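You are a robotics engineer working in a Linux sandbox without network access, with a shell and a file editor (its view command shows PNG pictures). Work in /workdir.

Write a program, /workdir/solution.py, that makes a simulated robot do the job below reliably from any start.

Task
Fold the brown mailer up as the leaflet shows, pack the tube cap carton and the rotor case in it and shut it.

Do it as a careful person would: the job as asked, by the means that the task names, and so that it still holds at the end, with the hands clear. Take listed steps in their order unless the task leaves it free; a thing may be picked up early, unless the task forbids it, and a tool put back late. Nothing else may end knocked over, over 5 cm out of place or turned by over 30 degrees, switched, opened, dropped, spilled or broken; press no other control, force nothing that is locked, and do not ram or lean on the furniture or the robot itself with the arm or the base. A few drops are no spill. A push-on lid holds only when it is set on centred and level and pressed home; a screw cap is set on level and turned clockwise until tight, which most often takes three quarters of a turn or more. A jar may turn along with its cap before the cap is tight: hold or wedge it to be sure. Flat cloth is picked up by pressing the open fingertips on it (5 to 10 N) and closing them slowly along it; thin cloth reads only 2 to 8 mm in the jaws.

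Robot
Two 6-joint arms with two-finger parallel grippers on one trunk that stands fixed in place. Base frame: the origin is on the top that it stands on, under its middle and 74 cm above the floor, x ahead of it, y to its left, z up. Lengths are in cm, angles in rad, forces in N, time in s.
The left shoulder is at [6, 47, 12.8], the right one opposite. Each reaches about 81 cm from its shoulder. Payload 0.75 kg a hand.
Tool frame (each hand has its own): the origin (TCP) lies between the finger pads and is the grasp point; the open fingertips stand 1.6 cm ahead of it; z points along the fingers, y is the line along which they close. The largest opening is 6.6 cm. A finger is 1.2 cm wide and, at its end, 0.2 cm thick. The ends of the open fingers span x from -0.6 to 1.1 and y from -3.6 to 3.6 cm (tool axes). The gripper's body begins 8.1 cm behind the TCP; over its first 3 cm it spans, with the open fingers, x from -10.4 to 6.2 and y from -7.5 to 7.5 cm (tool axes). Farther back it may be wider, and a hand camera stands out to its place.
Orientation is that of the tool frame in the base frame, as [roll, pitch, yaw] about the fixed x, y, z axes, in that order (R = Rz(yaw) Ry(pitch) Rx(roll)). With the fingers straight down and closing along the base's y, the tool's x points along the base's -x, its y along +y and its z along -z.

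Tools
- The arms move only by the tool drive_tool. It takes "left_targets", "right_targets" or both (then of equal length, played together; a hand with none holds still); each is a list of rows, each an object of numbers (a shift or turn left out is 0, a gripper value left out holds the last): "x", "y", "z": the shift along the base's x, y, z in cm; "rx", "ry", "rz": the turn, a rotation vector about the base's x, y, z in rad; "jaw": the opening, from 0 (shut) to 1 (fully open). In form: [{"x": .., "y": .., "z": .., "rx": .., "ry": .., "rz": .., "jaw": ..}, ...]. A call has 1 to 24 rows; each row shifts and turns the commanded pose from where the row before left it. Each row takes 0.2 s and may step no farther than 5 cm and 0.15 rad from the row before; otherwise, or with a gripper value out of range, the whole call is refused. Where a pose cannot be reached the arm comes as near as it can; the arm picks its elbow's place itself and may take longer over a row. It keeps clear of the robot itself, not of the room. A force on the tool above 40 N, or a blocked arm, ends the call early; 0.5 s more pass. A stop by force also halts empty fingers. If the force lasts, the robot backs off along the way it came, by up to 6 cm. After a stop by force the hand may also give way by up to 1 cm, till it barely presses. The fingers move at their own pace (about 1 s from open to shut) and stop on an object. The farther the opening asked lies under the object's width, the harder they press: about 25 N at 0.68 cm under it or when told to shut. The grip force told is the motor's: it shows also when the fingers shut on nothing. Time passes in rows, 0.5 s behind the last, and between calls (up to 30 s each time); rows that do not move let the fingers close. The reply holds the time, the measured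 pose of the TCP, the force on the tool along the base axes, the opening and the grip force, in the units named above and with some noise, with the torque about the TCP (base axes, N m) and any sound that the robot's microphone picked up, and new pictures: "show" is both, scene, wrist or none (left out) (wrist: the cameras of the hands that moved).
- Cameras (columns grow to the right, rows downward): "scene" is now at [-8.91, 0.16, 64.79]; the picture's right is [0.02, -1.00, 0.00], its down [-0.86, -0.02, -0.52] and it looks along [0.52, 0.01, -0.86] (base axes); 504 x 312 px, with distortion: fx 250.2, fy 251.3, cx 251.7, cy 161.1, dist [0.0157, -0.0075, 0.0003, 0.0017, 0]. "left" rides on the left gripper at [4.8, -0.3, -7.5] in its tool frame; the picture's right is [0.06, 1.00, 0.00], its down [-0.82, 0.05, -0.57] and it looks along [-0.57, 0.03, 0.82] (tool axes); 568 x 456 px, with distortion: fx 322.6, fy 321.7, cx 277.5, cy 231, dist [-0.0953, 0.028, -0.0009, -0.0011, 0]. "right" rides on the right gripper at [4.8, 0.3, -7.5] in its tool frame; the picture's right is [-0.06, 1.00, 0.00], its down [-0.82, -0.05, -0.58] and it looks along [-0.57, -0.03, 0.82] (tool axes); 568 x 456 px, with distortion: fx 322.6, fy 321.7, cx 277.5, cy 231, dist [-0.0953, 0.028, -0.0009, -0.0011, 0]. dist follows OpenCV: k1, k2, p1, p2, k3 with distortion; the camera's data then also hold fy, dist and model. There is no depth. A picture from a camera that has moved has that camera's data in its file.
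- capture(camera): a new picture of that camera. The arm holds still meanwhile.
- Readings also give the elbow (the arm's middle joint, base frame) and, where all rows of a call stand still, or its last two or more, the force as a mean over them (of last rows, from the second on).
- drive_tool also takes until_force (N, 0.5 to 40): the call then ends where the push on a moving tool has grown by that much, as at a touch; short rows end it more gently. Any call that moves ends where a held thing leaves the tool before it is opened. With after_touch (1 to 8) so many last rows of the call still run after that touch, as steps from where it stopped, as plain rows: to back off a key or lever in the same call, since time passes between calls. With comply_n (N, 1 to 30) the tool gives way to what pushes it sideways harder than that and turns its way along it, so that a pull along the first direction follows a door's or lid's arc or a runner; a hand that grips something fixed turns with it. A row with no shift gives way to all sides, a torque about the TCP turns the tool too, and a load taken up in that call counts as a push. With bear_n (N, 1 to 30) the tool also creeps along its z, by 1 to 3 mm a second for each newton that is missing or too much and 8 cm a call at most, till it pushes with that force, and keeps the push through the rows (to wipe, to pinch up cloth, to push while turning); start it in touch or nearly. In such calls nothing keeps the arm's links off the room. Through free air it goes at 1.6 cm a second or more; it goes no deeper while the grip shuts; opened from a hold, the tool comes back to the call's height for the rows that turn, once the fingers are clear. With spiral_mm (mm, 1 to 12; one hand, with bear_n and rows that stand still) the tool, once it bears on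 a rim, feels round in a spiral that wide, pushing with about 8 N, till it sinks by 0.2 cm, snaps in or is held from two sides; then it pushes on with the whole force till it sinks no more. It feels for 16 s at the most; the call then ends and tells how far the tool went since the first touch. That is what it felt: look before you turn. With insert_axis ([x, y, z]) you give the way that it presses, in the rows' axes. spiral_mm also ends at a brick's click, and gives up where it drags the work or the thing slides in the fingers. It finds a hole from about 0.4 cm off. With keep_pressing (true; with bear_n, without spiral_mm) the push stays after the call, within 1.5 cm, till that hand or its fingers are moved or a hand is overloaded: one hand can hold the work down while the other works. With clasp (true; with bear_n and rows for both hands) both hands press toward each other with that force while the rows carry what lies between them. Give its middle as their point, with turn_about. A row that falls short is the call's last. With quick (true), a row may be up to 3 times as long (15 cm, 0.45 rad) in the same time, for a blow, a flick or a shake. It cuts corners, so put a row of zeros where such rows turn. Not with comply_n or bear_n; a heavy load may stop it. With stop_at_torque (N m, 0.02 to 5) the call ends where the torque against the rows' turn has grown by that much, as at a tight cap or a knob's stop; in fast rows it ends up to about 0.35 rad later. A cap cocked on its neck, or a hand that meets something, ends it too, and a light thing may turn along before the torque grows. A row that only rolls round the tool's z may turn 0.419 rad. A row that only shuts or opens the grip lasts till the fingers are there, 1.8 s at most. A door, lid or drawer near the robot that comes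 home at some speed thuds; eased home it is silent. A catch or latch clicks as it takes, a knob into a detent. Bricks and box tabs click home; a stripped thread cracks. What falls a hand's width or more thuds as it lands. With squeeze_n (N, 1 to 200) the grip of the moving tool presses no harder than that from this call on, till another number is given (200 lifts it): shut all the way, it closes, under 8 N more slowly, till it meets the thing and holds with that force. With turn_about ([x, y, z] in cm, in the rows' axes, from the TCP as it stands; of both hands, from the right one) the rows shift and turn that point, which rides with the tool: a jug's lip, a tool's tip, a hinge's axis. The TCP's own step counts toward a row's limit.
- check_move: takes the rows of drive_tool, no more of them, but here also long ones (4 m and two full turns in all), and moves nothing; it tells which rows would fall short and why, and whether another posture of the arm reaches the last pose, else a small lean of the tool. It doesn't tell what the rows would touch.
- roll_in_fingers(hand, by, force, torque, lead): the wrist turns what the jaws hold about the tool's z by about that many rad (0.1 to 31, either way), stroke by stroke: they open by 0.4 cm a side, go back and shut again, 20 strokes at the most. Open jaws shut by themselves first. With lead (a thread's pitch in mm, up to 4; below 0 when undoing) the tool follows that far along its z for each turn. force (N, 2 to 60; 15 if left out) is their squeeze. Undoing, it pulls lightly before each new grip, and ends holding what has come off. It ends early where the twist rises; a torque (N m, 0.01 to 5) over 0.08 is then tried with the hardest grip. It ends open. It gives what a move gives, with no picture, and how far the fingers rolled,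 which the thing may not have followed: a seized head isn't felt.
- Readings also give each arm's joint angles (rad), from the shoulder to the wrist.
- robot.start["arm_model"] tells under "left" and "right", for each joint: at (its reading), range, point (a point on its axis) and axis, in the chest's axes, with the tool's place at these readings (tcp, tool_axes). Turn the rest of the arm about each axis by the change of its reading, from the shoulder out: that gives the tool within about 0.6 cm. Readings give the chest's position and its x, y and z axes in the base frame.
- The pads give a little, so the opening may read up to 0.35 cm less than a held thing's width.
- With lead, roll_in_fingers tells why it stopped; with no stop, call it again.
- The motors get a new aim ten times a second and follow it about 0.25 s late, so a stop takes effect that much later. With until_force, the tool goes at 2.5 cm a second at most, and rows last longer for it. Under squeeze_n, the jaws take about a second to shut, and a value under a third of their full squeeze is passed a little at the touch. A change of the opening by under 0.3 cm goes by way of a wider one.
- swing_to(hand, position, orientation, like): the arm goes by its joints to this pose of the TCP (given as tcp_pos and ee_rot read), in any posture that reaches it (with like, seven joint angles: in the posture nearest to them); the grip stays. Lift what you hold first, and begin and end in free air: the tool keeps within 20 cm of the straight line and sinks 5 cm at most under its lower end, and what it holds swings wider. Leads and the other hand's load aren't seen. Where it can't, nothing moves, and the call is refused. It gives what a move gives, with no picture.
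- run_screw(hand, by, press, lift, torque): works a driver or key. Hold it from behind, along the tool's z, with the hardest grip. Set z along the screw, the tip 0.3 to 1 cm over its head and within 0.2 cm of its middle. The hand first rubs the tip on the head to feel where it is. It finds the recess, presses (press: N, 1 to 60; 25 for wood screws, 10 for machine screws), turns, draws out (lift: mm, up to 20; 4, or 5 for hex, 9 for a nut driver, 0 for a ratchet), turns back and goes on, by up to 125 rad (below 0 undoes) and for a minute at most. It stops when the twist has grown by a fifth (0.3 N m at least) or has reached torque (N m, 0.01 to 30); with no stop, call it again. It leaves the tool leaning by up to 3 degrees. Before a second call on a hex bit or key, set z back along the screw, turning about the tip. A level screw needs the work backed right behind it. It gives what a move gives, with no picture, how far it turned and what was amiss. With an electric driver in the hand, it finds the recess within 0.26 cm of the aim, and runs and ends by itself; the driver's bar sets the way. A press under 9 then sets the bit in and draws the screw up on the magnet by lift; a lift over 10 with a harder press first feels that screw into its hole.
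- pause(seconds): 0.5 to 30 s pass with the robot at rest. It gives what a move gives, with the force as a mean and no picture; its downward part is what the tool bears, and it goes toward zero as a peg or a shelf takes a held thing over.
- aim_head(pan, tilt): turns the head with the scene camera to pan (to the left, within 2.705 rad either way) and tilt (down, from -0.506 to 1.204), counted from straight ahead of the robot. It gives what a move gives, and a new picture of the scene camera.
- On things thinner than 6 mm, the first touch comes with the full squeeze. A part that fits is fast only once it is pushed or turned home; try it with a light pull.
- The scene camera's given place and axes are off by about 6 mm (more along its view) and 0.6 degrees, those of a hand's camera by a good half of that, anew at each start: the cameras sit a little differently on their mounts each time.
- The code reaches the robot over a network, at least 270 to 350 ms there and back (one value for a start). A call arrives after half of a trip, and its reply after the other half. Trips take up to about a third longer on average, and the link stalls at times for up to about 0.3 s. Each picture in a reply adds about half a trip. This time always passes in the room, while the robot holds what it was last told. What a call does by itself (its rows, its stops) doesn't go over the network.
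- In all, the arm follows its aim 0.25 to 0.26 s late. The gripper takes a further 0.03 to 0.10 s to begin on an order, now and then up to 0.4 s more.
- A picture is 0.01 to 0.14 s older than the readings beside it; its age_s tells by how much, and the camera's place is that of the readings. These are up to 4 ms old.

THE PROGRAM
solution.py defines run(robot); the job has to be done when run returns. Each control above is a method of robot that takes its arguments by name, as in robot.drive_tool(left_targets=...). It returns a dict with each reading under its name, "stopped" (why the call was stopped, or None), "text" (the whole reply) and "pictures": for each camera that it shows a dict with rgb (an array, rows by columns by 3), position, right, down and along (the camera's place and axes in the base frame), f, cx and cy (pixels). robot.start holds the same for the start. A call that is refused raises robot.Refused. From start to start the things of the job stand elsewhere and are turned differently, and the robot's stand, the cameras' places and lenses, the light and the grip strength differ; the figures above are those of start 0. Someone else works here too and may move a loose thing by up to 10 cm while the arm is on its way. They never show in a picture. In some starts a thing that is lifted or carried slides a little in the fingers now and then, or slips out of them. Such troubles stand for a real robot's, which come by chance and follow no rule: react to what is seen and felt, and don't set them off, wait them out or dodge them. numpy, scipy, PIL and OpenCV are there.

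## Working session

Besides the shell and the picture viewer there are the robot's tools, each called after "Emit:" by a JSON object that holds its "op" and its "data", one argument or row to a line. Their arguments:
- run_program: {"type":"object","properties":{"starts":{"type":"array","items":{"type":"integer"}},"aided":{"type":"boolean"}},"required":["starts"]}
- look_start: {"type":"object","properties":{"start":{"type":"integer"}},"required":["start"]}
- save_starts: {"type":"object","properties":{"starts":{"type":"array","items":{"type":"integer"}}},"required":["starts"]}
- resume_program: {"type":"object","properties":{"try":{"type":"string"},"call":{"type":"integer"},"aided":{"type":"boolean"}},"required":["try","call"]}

Start 0 reads:
t: 0.0
left_tcp_pos: [33.82, 24.6, 26.75]
left_ee_rot: [3.131, -0.012, 3.138]
left_contact_force: [0.0, -0.8, 0.4]
left_ft_torque: [0.0, -0.02, -0.01]
left_grip_width: 6.61
left_gripper_force: 0.2
left_joint angles: [0.679, 0.01, 0.0, 1.426, 0.0, 1.721, 0.675]
left_elbow: [10.91, 43.08, 42.69]
right_tcp_pos: [34.58, -6.87, 20.43]
right_ee_rot: [-3.129, -0.011, -3.137]
right_contact_force: [-0.3, 0.0, 0.0]
right_ft_torque: [-0.02, 0.03, -0.02]
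right_grip_width: 6.61
right_gripper_force: 0.0
right_joint angles: [0.951, 0.511, 0.0, 0.915, 0.002, 1.733, 0.944]
right_elbow: [17.5, -30.8, 36.01]
chest position: [0.01, 0.01, 12.8]
chest axes: [[1.0, -0.0002, 0.0], [0.0002, 1.0, 0.0], [0.0, 0.0, 1.0]]
head pan, tilt: [0.023, 1.028]
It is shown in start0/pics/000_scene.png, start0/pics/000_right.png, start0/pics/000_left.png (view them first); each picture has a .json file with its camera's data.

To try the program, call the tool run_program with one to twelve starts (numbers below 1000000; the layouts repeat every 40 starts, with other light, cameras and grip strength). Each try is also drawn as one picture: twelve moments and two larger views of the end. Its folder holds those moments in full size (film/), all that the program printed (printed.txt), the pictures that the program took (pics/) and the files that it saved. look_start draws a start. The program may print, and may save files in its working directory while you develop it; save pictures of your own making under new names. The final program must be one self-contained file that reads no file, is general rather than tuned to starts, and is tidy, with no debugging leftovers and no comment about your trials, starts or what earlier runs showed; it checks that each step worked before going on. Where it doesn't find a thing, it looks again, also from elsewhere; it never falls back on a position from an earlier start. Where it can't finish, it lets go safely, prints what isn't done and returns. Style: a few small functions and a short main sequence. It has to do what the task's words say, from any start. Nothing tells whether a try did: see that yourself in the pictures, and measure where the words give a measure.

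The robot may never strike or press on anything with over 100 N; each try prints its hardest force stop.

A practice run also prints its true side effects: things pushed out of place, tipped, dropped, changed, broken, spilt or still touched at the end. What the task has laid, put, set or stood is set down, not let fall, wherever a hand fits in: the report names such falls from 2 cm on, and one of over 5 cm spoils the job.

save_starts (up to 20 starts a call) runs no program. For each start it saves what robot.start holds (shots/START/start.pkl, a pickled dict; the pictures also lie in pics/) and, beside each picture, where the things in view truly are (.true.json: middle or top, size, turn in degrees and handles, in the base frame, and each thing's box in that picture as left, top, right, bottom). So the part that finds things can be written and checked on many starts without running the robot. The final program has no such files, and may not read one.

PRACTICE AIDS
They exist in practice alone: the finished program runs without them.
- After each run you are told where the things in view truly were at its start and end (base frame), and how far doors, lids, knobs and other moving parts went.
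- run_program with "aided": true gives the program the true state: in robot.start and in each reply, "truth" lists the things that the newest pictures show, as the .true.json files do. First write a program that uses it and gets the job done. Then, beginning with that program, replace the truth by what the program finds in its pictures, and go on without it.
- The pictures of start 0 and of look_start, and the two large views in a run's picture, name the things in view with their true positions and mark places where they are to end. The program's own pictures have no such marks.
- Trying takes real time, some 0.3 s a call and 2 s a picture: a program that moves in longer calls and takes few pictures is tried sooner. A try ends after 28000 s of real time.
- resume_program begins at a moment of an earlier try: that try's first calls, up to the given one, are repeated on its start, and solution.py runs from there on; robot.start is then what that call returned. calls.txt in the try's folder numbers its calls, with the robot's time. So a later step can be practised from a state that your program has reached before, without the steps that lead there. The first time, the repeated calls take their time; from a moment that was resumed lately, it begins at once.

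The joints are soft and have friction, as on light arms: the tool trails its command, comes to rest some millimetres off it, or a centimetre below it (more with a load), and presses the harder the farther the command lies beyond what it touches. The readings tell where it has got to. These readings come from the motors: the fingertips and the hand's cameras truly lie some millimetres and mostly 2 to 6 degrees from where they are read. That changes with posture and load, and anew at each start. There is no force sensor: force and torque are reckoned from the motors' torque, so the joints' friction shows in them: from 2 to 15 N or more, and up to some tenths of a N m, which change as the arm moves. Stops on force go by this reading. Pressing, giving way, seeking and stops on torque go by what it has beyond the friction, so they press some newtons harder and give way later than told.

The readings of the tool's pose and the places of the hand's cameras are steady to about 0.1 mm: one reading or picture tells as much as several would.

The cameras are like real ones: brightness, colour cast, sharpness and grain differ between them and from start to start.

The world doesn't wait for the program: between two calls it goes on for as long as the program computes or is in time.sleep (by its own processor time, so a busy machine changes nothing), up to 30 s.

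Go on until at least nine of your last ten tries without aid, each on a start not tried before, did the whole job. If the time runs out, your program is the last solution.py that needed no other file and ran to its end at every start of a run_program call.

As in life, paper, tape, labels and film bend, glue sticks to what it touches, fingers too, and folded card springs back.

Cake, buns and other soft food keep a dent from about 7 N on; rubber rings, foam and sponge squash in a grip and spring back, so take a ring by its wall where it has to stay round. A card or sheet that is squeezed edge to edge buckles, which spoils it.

```bash
cd /workdir; ls -laR . | head -50; cat start0/pics/*.json; nproc; free -g; python3 -V
```

```text
.:
total 16
drwxr-xr-x  4 agent agent 4096 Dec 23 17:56 .
drwxr-xr-x 22 root  root  4096 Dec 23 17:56 ..
drwxr-xr-x  2 agent agent 4096 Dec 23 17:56 pics
drwxr-xr-x  3 agent agent 4096 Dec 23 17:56 start0

./pics:
total 8
drwxr-xr-x 2 agent agent 4096 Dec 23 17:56 .
drwxr-xr-x 4 agent agent 4096 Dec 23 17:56 ..

./start0:
total 12
drwxr-xr-x 3 agent agent 4096 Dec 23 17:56 .
drwxr-xr-x 4 agent agent 4096 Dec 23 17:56 ..
drwxr-xr-x 2 agent agent 4096 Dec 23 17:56 pics

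./start0/pics:
total 904
drwxr-xr-x 2 agent agent   4096 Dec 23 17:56 .
drwxr-xr-x 3 agent agent   4096 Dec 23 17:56 ..
-rw-r--r-- 1 agent agent    271 Jan  1  1970 000_left.json
-rw-r--r-- 1 agent agent 320540 Jan  1  1970 000_left.png
-rw-r--r-- 1 agent agent    275 Jan  1  1970 000_right.json
-rw-r--r-- 1 agent agent 320365 Jan  1  1970 000_right.png
-rw-r--r-- 1 agent agent    272 Jan  1  1970 000_scene.json
-rw-r--r-- 1 agent agent 254655 Jan  1  1970 000_scene.png
{"position": [29.15, 24.25, 34.2], "right": [-0.0575, 0.9983, 0.01], "down": [0.8236, 0.0419, 0.5657], "along": [0.5643, 0.0407, -0.8246], "f": 322.6, "cx": 277.5, "cy": 231.0, "fy": 321.7, "dist": [-0.0953, 0.028, -0.0009, -0.0011, 0], "model": "radial", "age_s": 0.025}{"position": [29.79, -6.43, 27.89], "right": [0.0531, 0.9985, -0.0131], "down": [0.8224, -0.0364, 0.5678], "along": [0.5664, -0.041, -0.8231], "f": 322.6, "cx": 277.5, "cy": 231.0, "fy": 321.7, "dist": [-0.0953, 0.028, -0.0009, -0.0011, 0], "model": "radial", "age_s": 0.028}{"position": [-8.91, 0.16, 64.79], "right": [0.0216, -0.9998, 0.0], "down": [-0.8559, -0.0185, -0.5167], "along": [0.5166, 0.0112, -0.8561], "f": 250.2, "cx": 251.7, "cy": 161.1, "fy": 251.3, "dist": [0.0157, -0.0075, 0.0003, 0.0017, 0], "model": "radial", "age_s": 0.022}2
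               total        used        free      shared  buff/cache   available
Mem:               3           0           3           0           0           3
Swap:              0           0           0
Python 3.13.15
```

View /workdir/start0/pics/000_scene.png

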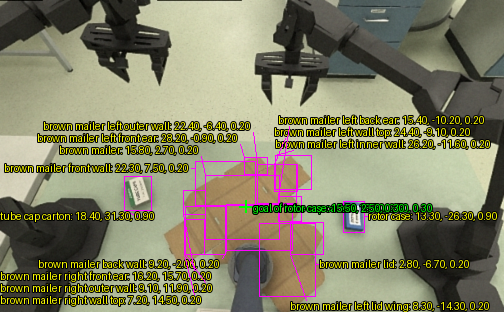

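View /workdir/start0/pics/000_right.png

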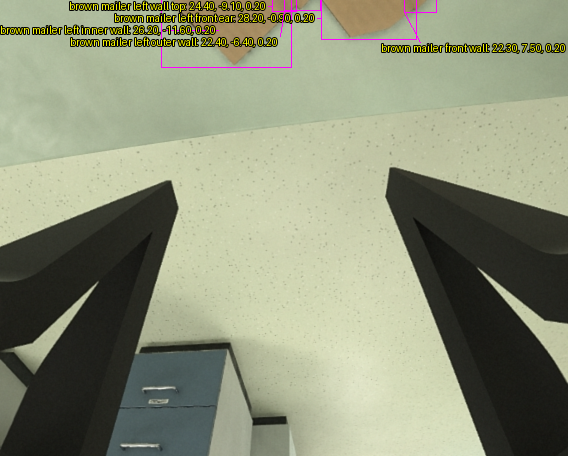

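View /workdir/start0/pics/000_left.png

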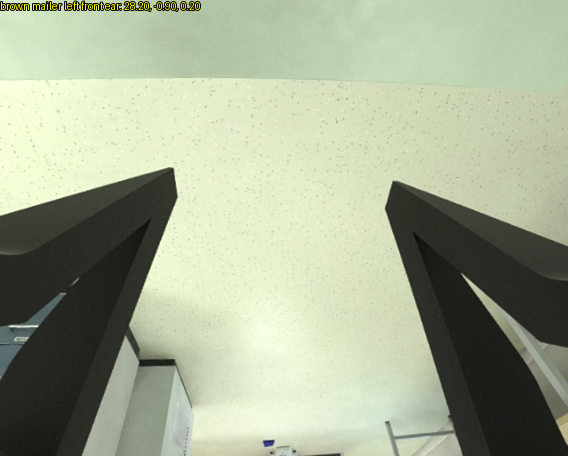

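Emit:
{"op": "save_starts", "data": {
  "starts": [0,1,2,3,4,5,6,7,8,9,10,11,12,13,14,15,16,17,18,19]
}}

```text
shots/0: start.pkl, pics/000_scene.true.json, pics/000_right.true.json, pics/000_left.true.json
shots/1: start.pkl, pics/000_scene.true.json, pics/000_right.true.json, pics/000_left.true.json
shots/2: start.pkl, pics/000_scene.true.json, pics/000_right.true.json, pics/000_left.true.json
shots/3: start.pkl, pics/000_scene.true.json, pics/000_right.true.json, pics/000_left.true.json
shots/4: start.pkl, pics/000_scene.true.json, pics/000_right.true.json, pics/000_left.true.json
shots/5: start.pkl, pics/000_scene.true.json, pics/000_right.true.json, pics/000_left.true.json
shots/6: start.pkl, pics/000_scene.true.json, pics/000_right.true.json, pics/000_left.true.json
shots/7: start.pkl, pics/000_scene.true.json, pics/000_right.true.json, pics/000_left.true.json
shots/8: start.pkl, pics/000_scene.true.json, pics/000_right.true.json, pics/000_left.true.json
shots/9: start.pkl, pics/000_scene.true.json, pics/000_right.true.json, pics/000_left.true.json
shots/10: start.pkl, pics/000_scene.true.json, pics/000_right.true.json, pics/000_left.true.json
shots/11: start.pkl, pics/000_scene.true.json, pics/000_right.true.json, pics/000_left.true.json
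shots/12: start.pkl, pics/000_scene.true.json, pics/000_right.true.json, pics/000_left.true.json
shots/13: start.pkl, pics/000_scene.true.json, pics/000_right.true.json, pics/000_left.true.json
shots/14: start.pkl, pics/000_scene.true.json, pics/000_right.true.json, pics/000_left.true.json
shots/15: start.pkl, pics/000_scene.true.json, pics/000_right.true.json, pics/000_left.true.json
shots/16: start.pkl, pics/000_scene.true.json, pics/000_right.true.json, pics/000_left.true.json
shots/17: start.pkl, pics/000_scene.true.json, pics/000_right.true.json, pics/000_left.true.json
shots/18: start.pkl, pics/000_scene.true.json, pics/000_right.true.json, pics/000_left.true.json
shots/19: start.pkl, pics/000_scene.true.json, pics/000_right.true.json, pics/000_left.true.json
```

Emit:
{"op": "look_start", "data": {
  "start": 1
}}

```text
t: 0.0
left_tcp_pos: [35.24, 22.37, 23.98]
left_ee_rot: [3.131, -0.012, 3.138]
left_contact_force: [-0.7, 0.9, 0.1]
left_ft_torque: [-0.01, -0.02, 0.0]
left_grip_width: 6.6
left_gripper_force: 0.1
left_joint angles: [0.7, 0.089, 0.0, 1.422, 0.0, 1.648, 0.695]
left_elbow: [12.59, 41.51, 42.21]
right_tcp_pos: [34.6, -7.03, 22.49]
right_ee_rot: [-3.129, -0.009, -3.136]
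right_contact_force: [1.3, -0.1, 0.3]
right_ft_torque: [0.03, 0.01, 0.01]
right_grip_width: 6.6
right_gripper_force: 0.1
right_joint angles: [0.949, 0.527, 0.0, 0.819, 0.002, 1.812, 0.942]
right_elbow: [17.79, -30.62, 35.68]
chest position: [0.01, -0.0, 12.81]
chest axes: [[1.0, 0.0, 0.0], [0.0, 1.0, 0.0], [0.0, 0.0, 1.0]]
head pan, tilt: [0.216, 1.051]
pictures: runs/002_start1/pics/000_scene.png, runs/002_start1/pics/000_right.png, runs/002_start1/pics/000_left.png
```

```bash
cd /workdir; cat shots/0/pics/000_scene.true.json; echo; python3 -c "
import pickle,pprint
d=pickle.load(open('shots/0/start.pkl','rb'))
for k,v in d.items():
    if k=='pictures':
        for c,p in v.items(): print(c,{a:(b if a!='rgb' else b.shape) for a,b in p.items()})
    else: print(k,v)
"; pip list 2>/dev/null
```

```text
{"time_s": 0.0, "things": [{"name": "brown mailer", "centre": [15.8, 2.7, 0.2], "size": [16.6, 10.3, 0.3], "yaw": 126.0, "tilt": 0, "foot_top_z": [0.0, 0.3], "box": [205, 175, 279, 239]}, {"name": "tube cap carton", "centre": [18.4, 31.3, 0.9], "size": [8.0, 4.8, 1.8], "yaw": 28.0, "tilt": 0, "foot_top_z": [0.0, 1.8], "box": [124, 176, 151, 210]}, {"name": "brown mailer inside", "top": [15.5, 2.5, 0.3], "size": [12.2, 7.6], "yaw": 126.0}, {"name": "rotor case", "centre": [13.3, -26.3, 0.9], "size": [7.2, 4.4, 1.8], "yaw": -7.0, "tilt": 0, "foot_top_z": [0.0, 1.8], "box": [343, 201, 364, 232]}, {"name": "brown mailer left inner wall", "centre": [26.2, -11.6, 0.2], "handles": [[27.5, -13.4, 0.2]], "moves": "turns", "axis": [-0.81, -0.59, 0.0], "pivot": [24.5, -9.3, 0.2], "now": -0.0, "shut_open": [90.0, 0.0], "box": [275, 155, 311, 189]}, {"name": "brown mailer left front ear", "centre": [28.2, -0.9, 0.2], "handles": [[28.9, -2.5, 0.2]], "moves": "turns", "axis": [-0.81,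 -0.59, 0.0], "pivot": [27.1, 1.1, 0.2], "now": -0.0, "shut_open": [90.0, 0.0], "box": [244, 157, 267, 174]}, {"name": "brown mailer left wall top", "centre": [24.4, -9.1, 0.2], "moves": "turns", "axis": [-0.81, -0.59, 0.0], "pivot": [24.1, -8.8, 0.2], "now": -0.0, "shut_open": [90.0, 0.0], "box": [274, 164, 297, 191]}, {"name": "brown mailer left outer wall", "centre": [22.4, -6.4, 0.2], "moves": "turns", "axis": [-0.81, -0.59, 0.0], "pivot": [20.7, -4.0, 0.2], "now": -0.0, "shut_open": [90.0, 0.0], "box": [257, 164, 296, 203]}, {"name": "brown mailer left back ear", "centre": [15.4, -10.2, 0.2], "handles": [[16.7, -11.4, 0.2]], "moves": "turns", "axis": [-0.81, -0.59, 0.0], "pivot": [13.9, -8.5, 0.2], "now": 0.0, "shut_open": [90.0, 0.0], "box": [278, 196, 301, 221]}, {"name": "brown mailer front wall", "centre": [22.3, 7.5, 0.2], "moves": "turns", "axis": [0.59, -0.81, 0.0], "pivot": [19.9, 5.8, 0.2], "now": 0.0, "shut_open": [90.0, 0.0], "box": [195, 161, 255, 205]}, {"name": "brown mailer back wall", "centre": [9.2, -2.0, 0.2], "moves": "turns", "axis": [-0.59, 0.81, 0.0], "pivot": [11.6, -0.3, 0.2], "now": -0.0, "shut_open": [90.0, 0.0], "box": [226, 204, 292, 250]}, {"name": "brown mailer right front ear", "centre": [16.2, 15.7, 0.2], "handles": [[14.9, 16.9, 0.2]], "moves": "turns", "axis": [0.81, 0.59, 0.0], "pivot": [17.7, 14.0, 0.2], "now": -0.0, "shut_open": [90.0, 0.0], "box": [183, 190, 205, 214]}, {"name": "brown mailer left lid wing", "centre": [8.3, -14.3, 0.2], "handles": [[8.7, -16.5, 0.2]], "moves": "turns", "axis": [-0.81, -0.59, 0.0], "pivot": [7.2, -12.4, 0.2], "now": 0.0, "shut_open": [90.0, 0.0], "box": [290, 222, 323, 254]}, {"name": "brown mailer lid", "centre": [2.8, -6.7, 0.2], "moves": "turns", "axis": [-0.59, 0.81, 0.0], "pivot": [6.8, -3.7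, 0.2], "now": -0.0, "shut_open": [90.0, 0.0], "box": [259, 223, 315, 296]}, {"name": "brown mailer right outer wall", "centre": [9.1, 11.9, 0.2], "moves": "turns", "axis": [0.81, 0.59, 0.0], "pivot": [10.9, 9.5, 0.2], "now": -0.0, "shut_open": [90.0, 0.0], "box": [185, 206, 225, 254]}, {"name": "brown mailer right wall top", "centre": [7.2, 14.5, 0.2], "moves": "turns", "axis": [0.81, 0.59, 0.0], "pivot": [7.4, 14.3, 0.2], "now": -0.0, "shut_open": [90.0, 0.0], "box": [184, 219, 204, 254]}]}
stopped None
text t: 0.0
left_tcp_pos: [33.82, 24.6, 26.75]
left_ee_rot: [3.131, -0.012, 3.138]
left_contact_force: [0.0, -0.8, 0.4]
left_ft_torque: [0.0, -0.02, -0.01]
left_grip_width: 6.61
left_gripper_force: 0.2
left_joint angles: [0.679, 0.01, 0.0, 1.426, 0.0, 1.721, 0.675]
left_elbow: [10.91, 43.08, 42.69]
right_tcp_pos: [34.58, -6.87, 20.43]
right_ee_rot: [-3.129, -0.011, -3.137]
right_contact_force: [-0.3, 0.0, 0.0]
right_ft_torque: [-0.02, 0.03, -0.02]
right_grip_width: 6.61
right_gripper_force: 0.0
right_joint angles: [0.951, 0.511, 0.0, 0.915, 0.002, 1.733, 0.944]
right_elbow: [17.5, -30.8, 36.01]
chest position: [0.01, 0.01, 12.8]
chest axes: [[1.0, -0.0002, 0.0], [0.0002, 1.0, 0.0], [0.0, 0.0, 1.0]]
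head pan, tilt: [0.023, 1.028]
t 0.0
left_tcp_pos [33.82, 24.6, 26.75]
left_ee_rot [3.131, -0.012, 3.138]
left_contact_force [0.0, -0.8, 0.4]
left_ft_torque [0.0, -0.02, -0.01]
left_grip_width 6.61
left_gripper_force 0.2
left_joint angles [0.679, 0.01, 0.0, 1.426, 0.0, 1.721, 0.675]
left_elbow [10.91, 43.08, 42.69]
right_tcp_pos [34.58, -6.87, 20.43]
right_ee_rot [-3.129, -0.011, -3.137]
right_contact_force [-0.3, 0.0, 0.0]
right_ft_torque [-0.02, 0.03, -0.02]
right_grip_width 6.61
right_gripper_force 0.0
right_joint angles [0.951, 0.511, 0.0, 0.915, 0.002, 1.733, 0.944]
right_elbow [17.5, -30.8, 36.01]
chest position [0.01, 0.01, 12.8]
chest axes [[1.0, -0.0002, 0.0], [0.0002, 1.0, 0.0], [0.0, 0.0, 1.0]]
head pan, tilt [0.023, 1.028]
scene {'position': array([-8.91,  0.16, 64.79]), 'right': array([ 0.0216, -0.9998,  0.    ]), 'down': array([-0.8559, -0.0185, -0.5167]), 'along': array([ 0.5166,  0.0112, -0.8561]), 'f': 250.2, 'cx': 251.7, 'cy': 161.1, 'fy': 251.3, 'dist': array([ 0.0157, -0.0075,  0.0003,  0.0017,  0.    ]), 'model': 'radial', 'age_s': 0.022, 'rgb': (312, 504, 3)}
right {'position': array([29.79, -6.43, 27.89]), 'right': array([ 0.0531,  0.9985, -0.0131]), 'down': array([ 0.8224, -0.0364,  0.5678]), 'along': array([ 0.5664, -0.041 , -0.8231]), 'f': 322.6, 'cx': 277.5, 'cy': 231.0, 'fy': 321.7, 'dist': array([-0.0953,  0.028 , -0.0009, -0.0011,  0.    ]), 'model': 'radial', 'age_s': 0.028, 'rgb': (456, 568, 3)}
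left {'position': array([29.15, 24.25, 34.2 ]), 'right': array([-0.0575,  0.9983,  0.01  ]), 'down': array([0.8236, 0.0419, 0.5657]), 'along': array([ 0.5643,  0.0407, -0.8246]), 'f': 322.6, 'cx': 277.5, 'cy': 231.0, 'fy': 321.7, 'dist': array([-0.0953,  0.028 , -0.0009, -0.0011,  0.    ]), 'model': 'radial', 'age_s': 0.025, 'rgb': (456, 568, 3)}
arm_model {'left': {'at': [0.67858, 0.01117, 0.0, 1.42646, 0.00035, 1.72037, 0.67474], 'range': [[-3.05433, 3.05433], [-1.81514, 1.22173], [0.0, 0.0], [0.03491, 3.10669], [-3.05433, 3.05433], [-1.8326, 2.19911], [-3.05433, 3.05433]], 'point': [[6.0, 47.0, -4.8], [6.0, 47.0, 0.0], [6.0, 47.0, 0.0], [10.89, 43.05, 29.94], [26.33, 30.61, 32.59], [34.04, 24.39, 33.92], [33.9, 24.49, 23.45]], 'axis': [[0.0, 0.0, -1.0], [0.6277, 0.7784, 0.0], [0.0, 0.0, 0.0], [0.6277, 0.7784, 0.0], [-0.7715, 0.6222, -0.1328], [0.6278, 0.7784, -0.0004], [0.0131, -0.01, 0.9999]], 'slides': [False, False, False, False, False, False, False], 'tcp': [33.79, 24.59, 13.95], 'tool_axes': [[-0.9999, 0.0031, 0.0123], [0.0033, 0.9999, 0.0099], [-0.0123, 0.01, -0.9999]]}, 'right': {'at': [0.95103, 0.51156, 0.0, 0.91368, 0.00175, 1.73241, 0.94492], 'range': [[-3.05433, 3.05433], [-1.81514, 1.22173], [0.0, 0.0], [0.03491, 3.10669], [-3.05433, 3.05433], [-1.8326, 2.19911], [-3.05433, 3.05433]], 'point': [[6.0, -47.0, -4.8], [6.0, -47.0, 0.0], [6.0, -47.0, 0.0], [17.55, -30.82, 23.25], [29.04, -14.71, 26.15], [34.79, -6.65, 27.59], [34.67, -6.78, 17.12]], 'axis': [[0.0, 0.0, 1.0], [-0.8141, 0.5808, 0.0], [0.0, 0.0, 0.0], [-0.8141, 0.5808, 0.0], [0.5747, 0.8055, 0.1449], [-0.8142, 0.5806, 0.0017], [-0.0108, -0.0122, -0.9999]], 'slides': [False, False, False, False, False, False, False], 'tcp': [34.58, -6.9, 7.62], 'tool_axes': [[-0.9999, -0.0056, 0.0101], [-0.0057, 0.9999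, -0.0121], [-0.01, -0.0122, -0.9999]]}}
```

View /workdir/runs/002_start1/pics/000_scene.png

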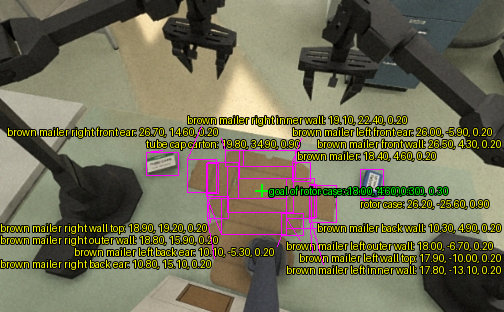

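```bash
cd /workdir; mkdir -p tools v; cat > tools/mont.py <<'E'
import pickle,sys,numpy as np
from PIL import Image, ImageDraw
def montage(ims,cols,out,scale=1,labels=None):
    ims=[Image.fromarray(i) if isinstance(i,np.ndarray) else i for i in ims]
    w=max(i.width for i in ims);h=max(i.height for i in ims)
    w=int(w*scale);h=int(h*scale)
    rows=(len(ims)+cols-1)//cols
    M=Image.new('RGB',(w*cols,h*rows))
    for k,i in enumerate(ims):
        i=i.convert('RGB').resize((int(i.width*scale),int(i.height*scale)),Image.LANCZOS)
        if labels: ImageDraw.Draw(i).text((3,3),str(labels[k]),fill=(255,0,0))
        M.paste(i,((k%cols)*w,(k//cols)*h))
    M.save(out)
if __name__=='__main__':
    out=sys.argv[1];cols=int(sys.argv[2]);sc=float(sys.argv[3]);fs=sys.argv[4:]
    montage([Image.open(f) for f in fs],cols,out,sc,[f.split('/')[-1] for f in fs])
E
python3 -c "
import sys;sys.path.insert(0,'tools')
from mont import *
for a in (0,12):
  r=range(a,min(a+12,20))
  montage([pickle.load(open(f'shots/{i}/start.pkl','rb'))['pictures']['scene']['rgb'] for i in r],3,f'v/m{a}.png',1,list(r))
"
```

```text
(no output)
```

View /workdir/v/m0.png

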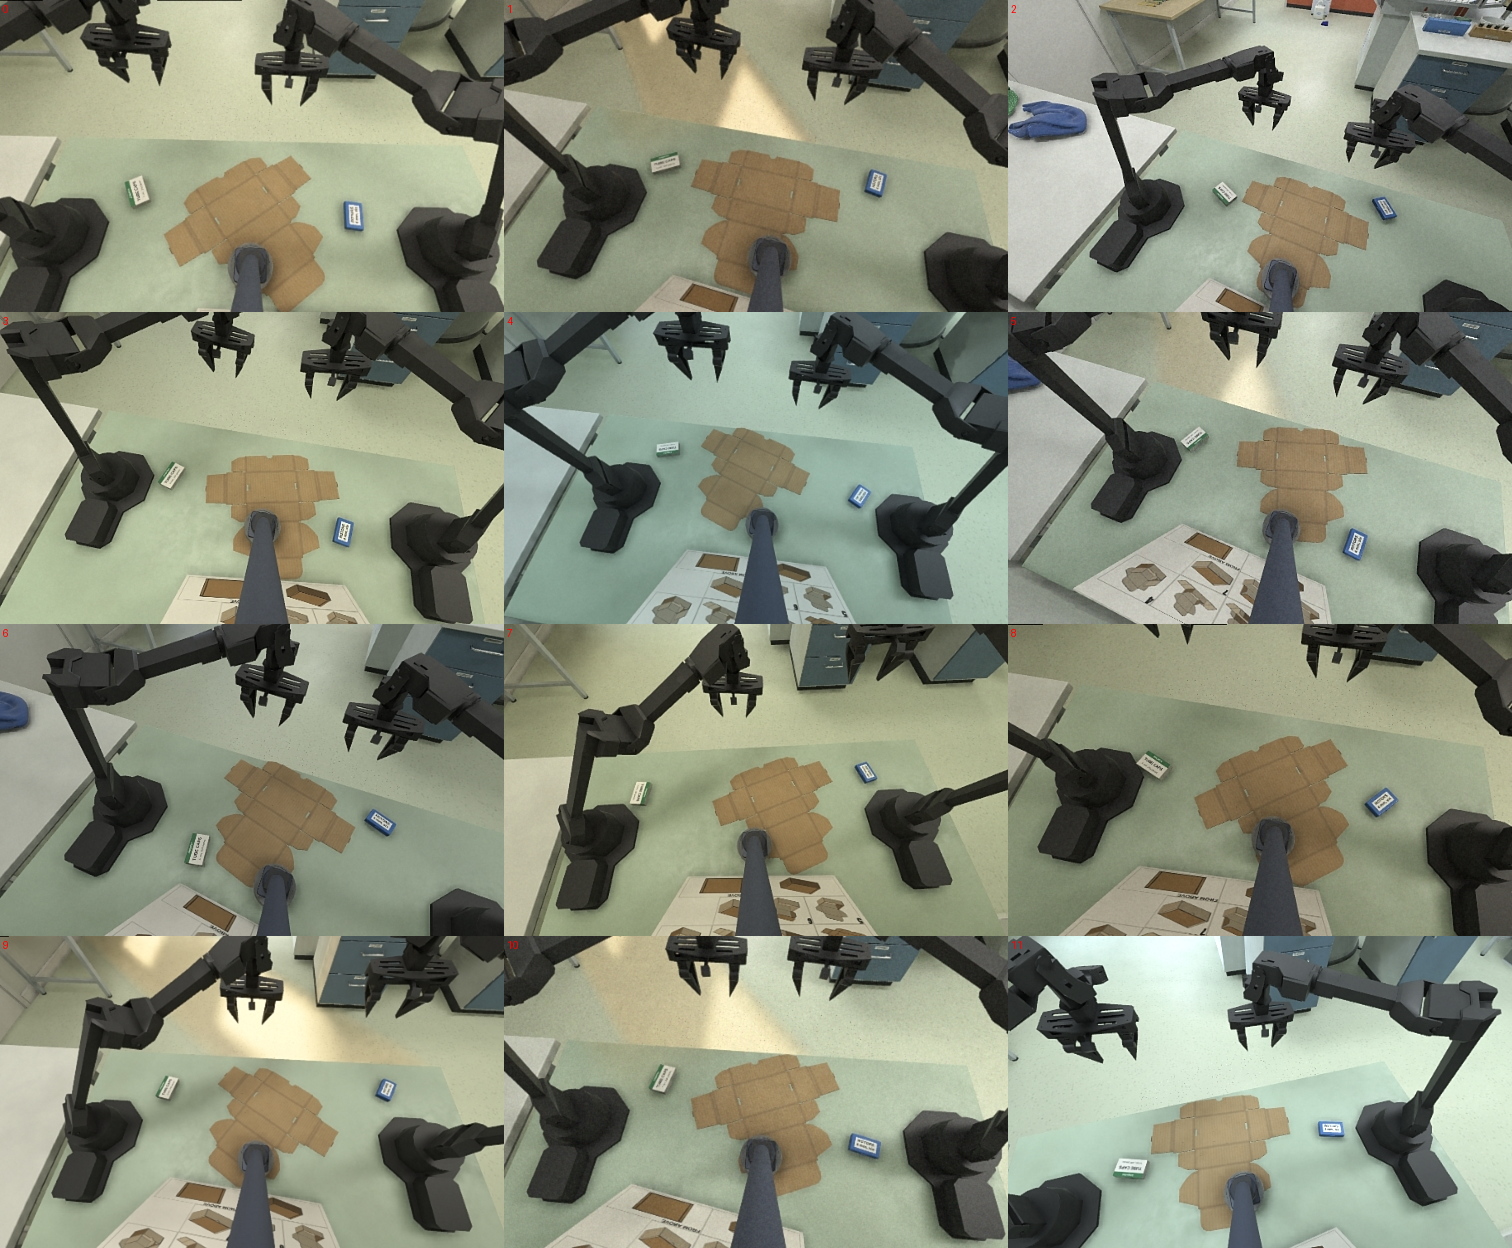

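Emit:
{"op": "save_starts", "data": {
  "starts": [20,21,22,23,24,25,26,27,28,29,30,31,32,33,34,35,36,37,38,39]
}}

```text
shots/20: start.pkl, pics/000_scene.true.json, pics/000_right.true.json, pics/000_left.true.json
shots/21: start.pkl, pics/000_scene.true.json, pics/000_right.true.json, pics/000_left.true.json
shots/22: start.pkl, pics/000_scene.true.json, pics/000_right.true.json, pics/000_left.true.json
shots/23: start.pkl, pics/000_scene.true.json, pics/000_right.true.json, pics/000_left.true.json
shots/24: start.pkl, pics/000_scene.true.json, pics/000_right.true.json, pics/000_left.true.json
shots/25: start.pkl, pics/000_scene.true.json, pics/000_right.true.json, pics/000_left.true.json
shots/26: start.pkl, pics/000_scene.true.json, pics/000_right.true.json, pics/000_left.true.json
shots/27: start.pkl, pics/000_scene.true.json, pics/000_right.true.json, pics/000_left.true.json
shots/28: start.pkl, pics/000_scene.true.json, pics/000_right.true.json, pics/000_left.true.json
shots/29: start.pkl, pics/000_scene.true.json, pics/000_right.true.json, pics/000_left.true.json
shots/30: start.pkl, pics/000_scene.true.json, pics/000_right.true.json, pics/000_left.true.json
shots/31: start.pkl, pics/000_scene.true.json, pics/000_right.true.json, pics/000_left.true.json
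shots/32: start.pkl, pics/000_scene.true.json, pics/000_right.true.json, pics/000_left.true.json
shots/33: start.pkl, pics/000_scene.true.json, pics/000_right.true.json, pics/000_left.true.json
shots/34: start.pkl, pics/000_scene.true.json, pics/000_right.true.json, pics/000_left.true.json
shots/35: start.pkl, pics/000_scene.true.json, pics/000_right.true.json, pics/000_left.true.json
shots/36: start.pkl, pics/000_scene.true.json, pics/000_right.true.json, pics/000_left.true.json
shots/37: start.pkl, pics/000_scene.true.json, pics/000_right.true.json, pics/000_left.true.json
shots/38: start.pkl, pics/000_scene.true.json, pics/000_right.true.json, pics/000_left.true.json
shots/39: start.pkl, pics/000_scene.true.json, pics/000_right.true.json, pics/000_left.true.json
```

```bash
cd /workdir; cat > tools/tab.py <<'E'
import json,numpy as np,pickle
for i in range(40):
    T={}
    for c in ('scene','left','right'):
        for t in json.load(open(f'shots/{i}/pics/000_{c}.true.json'))['things']: T[t['name']]=t
    d=pickle.load(open(f'shots/{i}/start.pkl','rb'))
    s=f'{i:2d} '
    for n in ('brown mailer','tube cap carton','rotor case'):
        t=T.get(n)
        s+=f"{t['centre'][:2]} {t['size']} {t['yaw']:.0f} | " if t else 'none | '
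    t=T.get('brown mailer inside'); s+=str(t['size']) if t else ''
    s+=str([n for n in T if not n.startswith('brown') and n not in('tube cap carton','rotor case')])
    s+=str(d['arm_model']['left']['point'][1])+str(d['arm_model']['right']['point'][1])+str(d['chest position'])
    print(s)
E
python3 tools/tab.py; python3 - <<'E'
import json,numpy as np
P={}
for i in range(40):
    T={t['name']:t for t in json.load(open(f'/workdir/shots/{i}/pics/000_scene.true.json'))['things']}
    m=T['brown mailer'];c=np.array(m['centre']);
    a=np.array(T['brown mailer front wall']['axis']);
    u=np.array([-a[1],a[0],0]);u/=np.linalg.norm(u); v=np.array([-u[1],u[0],0])
    R=np.array([u,v,[0,0,1]])
    for n,t in T.items():
        if n.startswith('brown'):
            for k in ('centre','pivot','top','handles','axis'):
                if k in t:
                    p=np.array(t[k]).reshape(-1,3)[0]
                    P.setdefault((n,k),[]).append(R@(p-(c*[1,1,0] if k!='axis' else 0)))
            if 'shut_open' in t: P.setdefault((n,'so'),[]).append(t['shut_open']+[t['now']])
for k in sorted(P): print(k,np.round(np.mean(P[k],0),2),np.round(np.std(P[k],0),2),len(P[k]))
E
```

```text
 0 [15.8, 2.7] [16.6, 10.3, 0.3] 126 | [18.4, 31.3] [8.0, 4.8, 1.8] 28 | [13.3, -26.3] [7.2, 4.4, 1.8] -7 | [12.2, 7.6][][6.0, 47.0, 0.0][6.0, -47.0, 0.0][0.01, 0.01, 12.8]
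 1 [18.4, 4.6] [16.6, 10.3, 0.3] 88 | [19.8, 34.9] [8.0, 4.8, 1.8] -60 | [26.2, -25.6] [7.2, 4.4, 1.8] -13 | [12.2, 7.6][][6.0, 47.0, 0.0][6.0, -47.0, 0.0][0.01, -0.0, 12.81]
 2 [22.2, -1.8] [16.6, 10.3, 0.3] 88 | [18.8, 25.7] [8.0, 4.8, 1.8] 65 | [32.5, -26.9] [7.2, 4.4, 1.8] -149 | [12.2, 7.6][][6.0, 47.0, 0.0][6.0, -47.0, 0.0][-0.01, -0.01, 12.8]
 3 [13.5, -1.0] [16.6, 10.3, 0.3] 103 | [11.0, 30.9] [8.0, 4.8, 1.8] -15 | [3.5, -23.1] [7.2, 4.4, 1.8] -10 | [12.2, 7.6][][6.0, 47.0, 0.0][6.0, -47.0, 0.0][-0.02, -0.01, 12.81]
 4 [23.6, 5.7] [16.6, 10.3, 0.3] 69 | [23.2, 37.9] [8.0, 4.8, 1.8] 106 | [13.9, -31.7] [7.2, 4.4, 1.8] 147 | [12.2, 7.6][][6.0, 47.0, 0.0][6.0, -47.0, 0.0][0.01, -0.01, 12.8]
 5 [24.4, 0.7] [16.6, 10.3, 0.3] 106 | [18.3, 35.9] [8.0, 4.8, 1.8] 156 | [3.4, -20.3] [7.2, 4.4, 1.8] -8 | [12.2, 7.6][][6.0, 47.0, 0.0][6.0, -47.0, 0.0][0.0, -0.0, 12.8]
 6 [24.6, 4.0] [16.6, 10.3, 0.3] 75 | [1.7, 22.1] [8.0, 4.8, 1.8] 12 | [27.3, -23.2] [7.2, 4.4, 1.8] -112 | [12.2, 7.6][][6.0, 47.0, 0.0][6.0, -47.0, 0.0][-0.01, 0.01, 12.8]
 7 [18.1, -7.5] [16.6, 10.3, 0.3] 109 | [19.5, 37.5] [8.0, 4.8, 1.8] 174 | [23.1, -40.6] [7.2, 4.4, 1.8] -165 | [12.2, 7.6][][6.0, 47.0, 0.0][6.0, -47.0, 0.0][-0.01, -0.01, 12.81]
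 8 [15.4, 2.5] [16.6, 10.3, 0.3] 126 | [13.7, 34.7] [8.0, 4.8, 1.8] -112 | [14.6, -25.7] [7.2, 4.4, 1.8] -44 | [12.2, 7.6][][6.0, 47.0, 0.0][6.0, -47.0, 0.0][-0.01, 0.01, 12.79]
 9 [17.5, -5.2] [16.6, 10.3, 0.3] 57 | [21.7, 31.3] [8.0, 4.8, 1.8] -11 | [25.6, -42.0] [7.2, 4.4, 1.8] -29 | [12.2, 7.6][][6.0, 47.0, 0.0][6.0, -47.0, 0.0][0.01, -0.01, 12.79]
10 [18.0, -0.1] [16.6, 10.3, 0.3] 111 | [20.0, 29.5] [8.0, 4.8, 1.8] -12 | [5.2, -26.1] [7.2, 4.4, 1.8] -104 | [12.2, 7.6][][6.0, 47.0, 0.0][6.0, -47.0, 0.0][0.01, 0.01, 12.8]
11 [19.7, 3.1] [16.6, 10.3, 0.3] 85 | [13.9, 28.9] [8.0, 4.8, 1.8] 72 | [11.4, -29.1] [7.2, 4.4, 1.8] -106 | [12.2, 7.6][][6.0, 47.0, 0.0][6.0, -47.0, 0.0][-0.01, 0.0, 12.82]
12 [17.2, -1.2] [16.6, 10.3, 0.3] 60 | [16.7, 20.4] [8.0, 4.8, 1.8] 70 | [21.9, -24.5] [7.2, 4.4, 1.8] -39 | [12.2, 7.6][][6.0, 47.0, 0.0][6.0, -47.0, 0.0][-0.01, -0.0, 12.81]
13 [14.1, -0.9] [16.6, 10.3, 0.3] 115 | [14.9, 26.1] [8.0, 4.8, 1.8] 24 | [5.2, -27.7] [7.2, 4.4, 1.8] -33 | [12.2, 7.6][][6.0, 47.0, 0.0][6.0, -47.0, 0.0][0.02, -0.0, 12.81]
14 [23.1, 2.1] [16.6, 10.3, 0.3] 123 | [24.4, 36.1] [8.0, 4.8, 1.8] 9 | [5.0, -33.6] [7.2, 4.4, 1.8] 49 | [12.2, 7.6][][6.0, 47.0, 0.0][6.0, -47.0, 0.0][-0.0, -0.01, 12.81]
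15 [13.2, -3.3] [16.6, 10.3, 0.3] -97 | [31.1, -34.8] [8.0, 4.8, 1.8] -127 | [15.2, 27.9] [7.2, 4.4, 1.8] -37 | [12.2, 7.6]['mailer leaflet'][6.0, 47.0, 0.0][6.0, -47.0, 0.0][0.01, 0.01, 12.8]
16 [20.3, 2.5] [16.6, 10.3, 0.3] 67 | [15.6, 34.1] [8.0, 4.8, 1.8] -115 | [12.9, -31.9] [7.2, 4.4, 1.8] -129 | [12.2, 7.6][][6.0, 47.0, 0.0][6.0, -47.0, 0.0][0.01, 0.02, 12.8]
17 [25.1, -6.9] [16.6, 10.3, 0.3] 57 | [24.7, 17.6] [8.0, 4.8, 1.8] 112 | [25.1, -46.6] [7.2, 4.4, 1.8] 21 | [12.2, 7.6][][6.0, 47.0, 0.0][6.0, -47.0, 0.0][0.01, 0.01, 12.8]
18 [24.1, -10.9] [16.6, 10.3, 0.3] 91 | [27.4, 29.0] [8.0, 4.8, 1.8] 154 | [27.5, -38.4] [7.2, 4.4, 1.8] -137 | [12.2, 7.6][][6.0, 47.0, 0.0][6.0, -47.0, 0.0][0.0, -0.01, 12.8]
19 [13.2, 2.3] [16.6, 10.3, 0.3] 92 | [18.2, 34.1] [8.0, 4.8, 1.8] -81 | [7.0, -33.0] [7.2, 4.4, 1.8] 152 | [12.2, 7.6][][6.0, 47.0, 0.0][6.0, -47.0, 0.0][0.01, 0.0, 12.8]
20 [20.5, 0.0] [16.6, 10.3, 0.3] 77 | [22.5, 33.0] [8.0, 4.8, 1.8] -136 | [13.7, -31.0] [7.2, 4.4, 1.8] 140 | [12.2, 7.6][][6.0, 47.0, 0.0][6.0, -47.0, 0.0][0.0, 0.01, 12.8]
21 [17.6, 3.6] [16.6, 10.3, 0.3] 70 | [19.6, 35.2] [8.0, 4.8, 1.8] 5 | [22.0, -31.9] [7.2, 4.4, 1.8] -96 | [12.2, 7.6][][6.0, 47.0, 0.0][6.0, -47.0, 0.0][-0.0, 0.01, 12.81]
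22 [18.0, 8.4] [16.6, 10.3, 0.3] 81 | [23.3, 39.1] [8.0, 4.8, 1.8] -87 | [16.6, -29.6] [7.2, 4.4, 1.8] -93 | [12.2, 7.6][][6.0, 47.0, 0.0][6.0, -47.0, 0.0][0.0, 0.0, 12.79]
23 [14.8, -7.1] [16.6, 10.3, 0.3] -86 | [22.7, -36.1] [8.0, 4.8, 1.8] -113 | [12.6, 24.0] [7.2, 4.4, 1.8] -139 | [12.2, 7.6]['mailer leaflet'][6.0, 47.0, 0.0][6.0, -47.0, 0.0][0.01, -0.0, 12.81]
24 [22.4, -0.6] [16.6, 10.3, 0.3] 121 | [7.6, 24.7] [8.0, 4.8, 1.8] 126 | [24.4, -24.4] [7.2, 4.4, 1.8] 85 | [12.2, 7.6][][6.0, 47.0, 0.0][6.0, -47.0, 0.0][0.01, -0.02, 12.79]
25 [23.4, 3.7] [16.6, 10.3, 0.3] 76 | [1.4, 23.2] [8.0, 4.8, 1.8] -107 | [4.2, -16.1] [7.2, 4.4, 1.8] -4 | [12.2, 7.6][][6.0, 47.0, 0.0][6.0, -47.0, 0.0][-0.01, 0.01, 12.81]
26 [17.0, -3.3] [16.6, 10.3, 0.3] 85 | [4.2, 29.7] [8.0, 4.8, 1.8] -124 | [19.9, -29.7] [7.2, 4.4, 1.8] -41 | [12.2, 7.6][][6.0, 47.0, 0.0][6.0, -47.0, 0.0][-0.02, 0.01, 12.8]
27 [18.0, 4.6] [16.6, 10.3, 0.3] 65 | [12.5, 31.4] [8.0, 4.8, 1.8] 130 | [22.1, -26.9] [7.2, 4.4, 1.8] -161 | [12.2, 7.6][][6.0, 47.0, 0.0][6.0, -47.0, 0.0][-0.01, -0.01, 12.81]
28 [23.5, 3.9] [16.6, 10.3, 0.3] 88 | [4.7, 26.7] [8.0, 4.8, 1.8] -76 | [9.9, -25.0] [7.2, 4.4, 1.8] -32 | [12.2, 7.6][][6.0, 47.0, 0.0][6.0, -47.0, 0.0][-0.01, 0.0, 12.79]
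29 [22.5, 2.6] [16.6, 10.3, 0.3] 73 | [23.4, 34.4] [8.0, 4.8, 1.8] 103 | [7.4, -25.8] [7.2, 4.4, 1.8] -158 | [12.2, 7.6][][6.0, 47.0, 0.0][6.0, -47.0, 0.0][0.0, 0.01, 12.79]
30 [14.4, 0.8] [16.6, 10.3, 0.3] -116 | [19.4, -28.1] [8.0, 4.8, 1.8] 31 | [14.6, 29.4] [7.2, 4.4, 1.8] 96 | [12.2, 7.6]['mailer leaflet'][6.0, 47.0, 0.0][6.0, -47.0, 0.0][0.0, 0.01, 12.79]
31 [18.3, -8.9] [16.6, 10.3, 0.3] 93 | [22.1, 30.8] [8.0, 4.8, 1.8] -49 | [6.7, -29.5] [7.2, 4.4, 1.8] 159 | [12.2, 7.6][][6.0, 47.0, 0.0][6.0, -47.0, 0.0][0.01, -0.0, 12.79]
32 [16.1, 1.9] [16.6, 10.3, 0.3] 64 | [17.7, 32.0] [8.0, 4.8, 1.8] 79 | [20.7, -35.1] [7.2, 4.4, 1.8] -106 | [12.2, 7.6][][6.0, 47.0, 0.0][6.0, -47.0, 0.0][0.0, -0.01, 12.81]
33 [17.8, 8.0] [16.6, 10.3, 0.3] 74 | [8.4, 31.9] [8.0, 4.8, 1.8] 166 | [18.4, -26.0] [7.2, 4.4, 1.8] 176 | [12.2, 7.6][][6.0, 47.0, 0.0][6.0, -47.0, 0.0][-0.01, -0.0, 12.81]
34 [18.2, 4.6] [16.6, 10.3, 0.3] 109 | [26.4, 34.4] [8.0, 4.8, 1.8] -163 | [12.7, -32.2] [7.2, 4.4, 1.8] -144 | [12.2, 7.6][][6.0, 47.0, 0.0][6.0, -47.0, 0.0][0.01, 0.0, 12.79]
35 [14.5, 2.4] [16.6, 10.3, 0.3] 112 | [18.9, 39.1] [8.0, 4.8, 1.8] -10 | [8.4, -27.0] [7.2, 4.4, 1.8] -113 | [12.2, 7.6][][6.0, 47.0, 0.0][6.0, -47.0, 0.0][0.01, -0.01, 12.8]
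36 [16.3, -9.4] [16.6, 10.3, 0.3] 105 | [0.0, 23.3] [8.0, 4.8, 1.8] -102 | [7.6, -31.3] [7.2, 4.4, 1.8] 63 | [12.2, 7.6][][6.0, 47.0, 0.0][6.0, -47.0, 0.0][-0.01, -0.02, 12.8]
37 [22.7, 2.4] [16.6, 10.3, 0.3] 95 | [18.8, 30.3] [8.0, 4.8, 1.8] 23 | [18.2, -29.6] [7.2, 4.4, 1.8] 30 | [12.2, 7.6][][6.0, 47.0, 0.0][6.0, -47.0, 0.0][0.01, 0.0, 12.8]
38 [15.1, -7.2] [16.6, 10.3, 0.3] 108 | [22.7, 28.2] [8.0, 4.8, 1.8] -54 | [24.4, -39.2] [7.2, 4.4, 1.8] -67 | [12.2, 7.6][][6.0, 47.0, 0.0][6.0, -47.0, 0.0][-0.02, 0.0, 12.8]
39 [16.6, -3.5] [16.6, 10.3, 0.3] 121 | [19.4, 28.0] [8.0, 4.8, 1.8] 27 | [15.0, -29.4] [7.2, 4.4, 1.8] -67 | [12.2, 7.6][][6.0, 47.0, 0.0][6.0, -47.0, 0.0][-0.0, 0.01, 12.8]Traceback (most recent call last):
  File "<stdin>", line 6, in <module>
KeyError: 'brown mailer front wall'
```

```bash
cd /workdir; python3 -c "
import pickle
from PIL import Image
Image.fromarray(pickle.load(open('shots/8/start.pkl','rb'))['pictures']['scene']['rgb']).resize((1512,936),Image.LANCZOS).save('v/a.png')"
```

```text
(no output)
```

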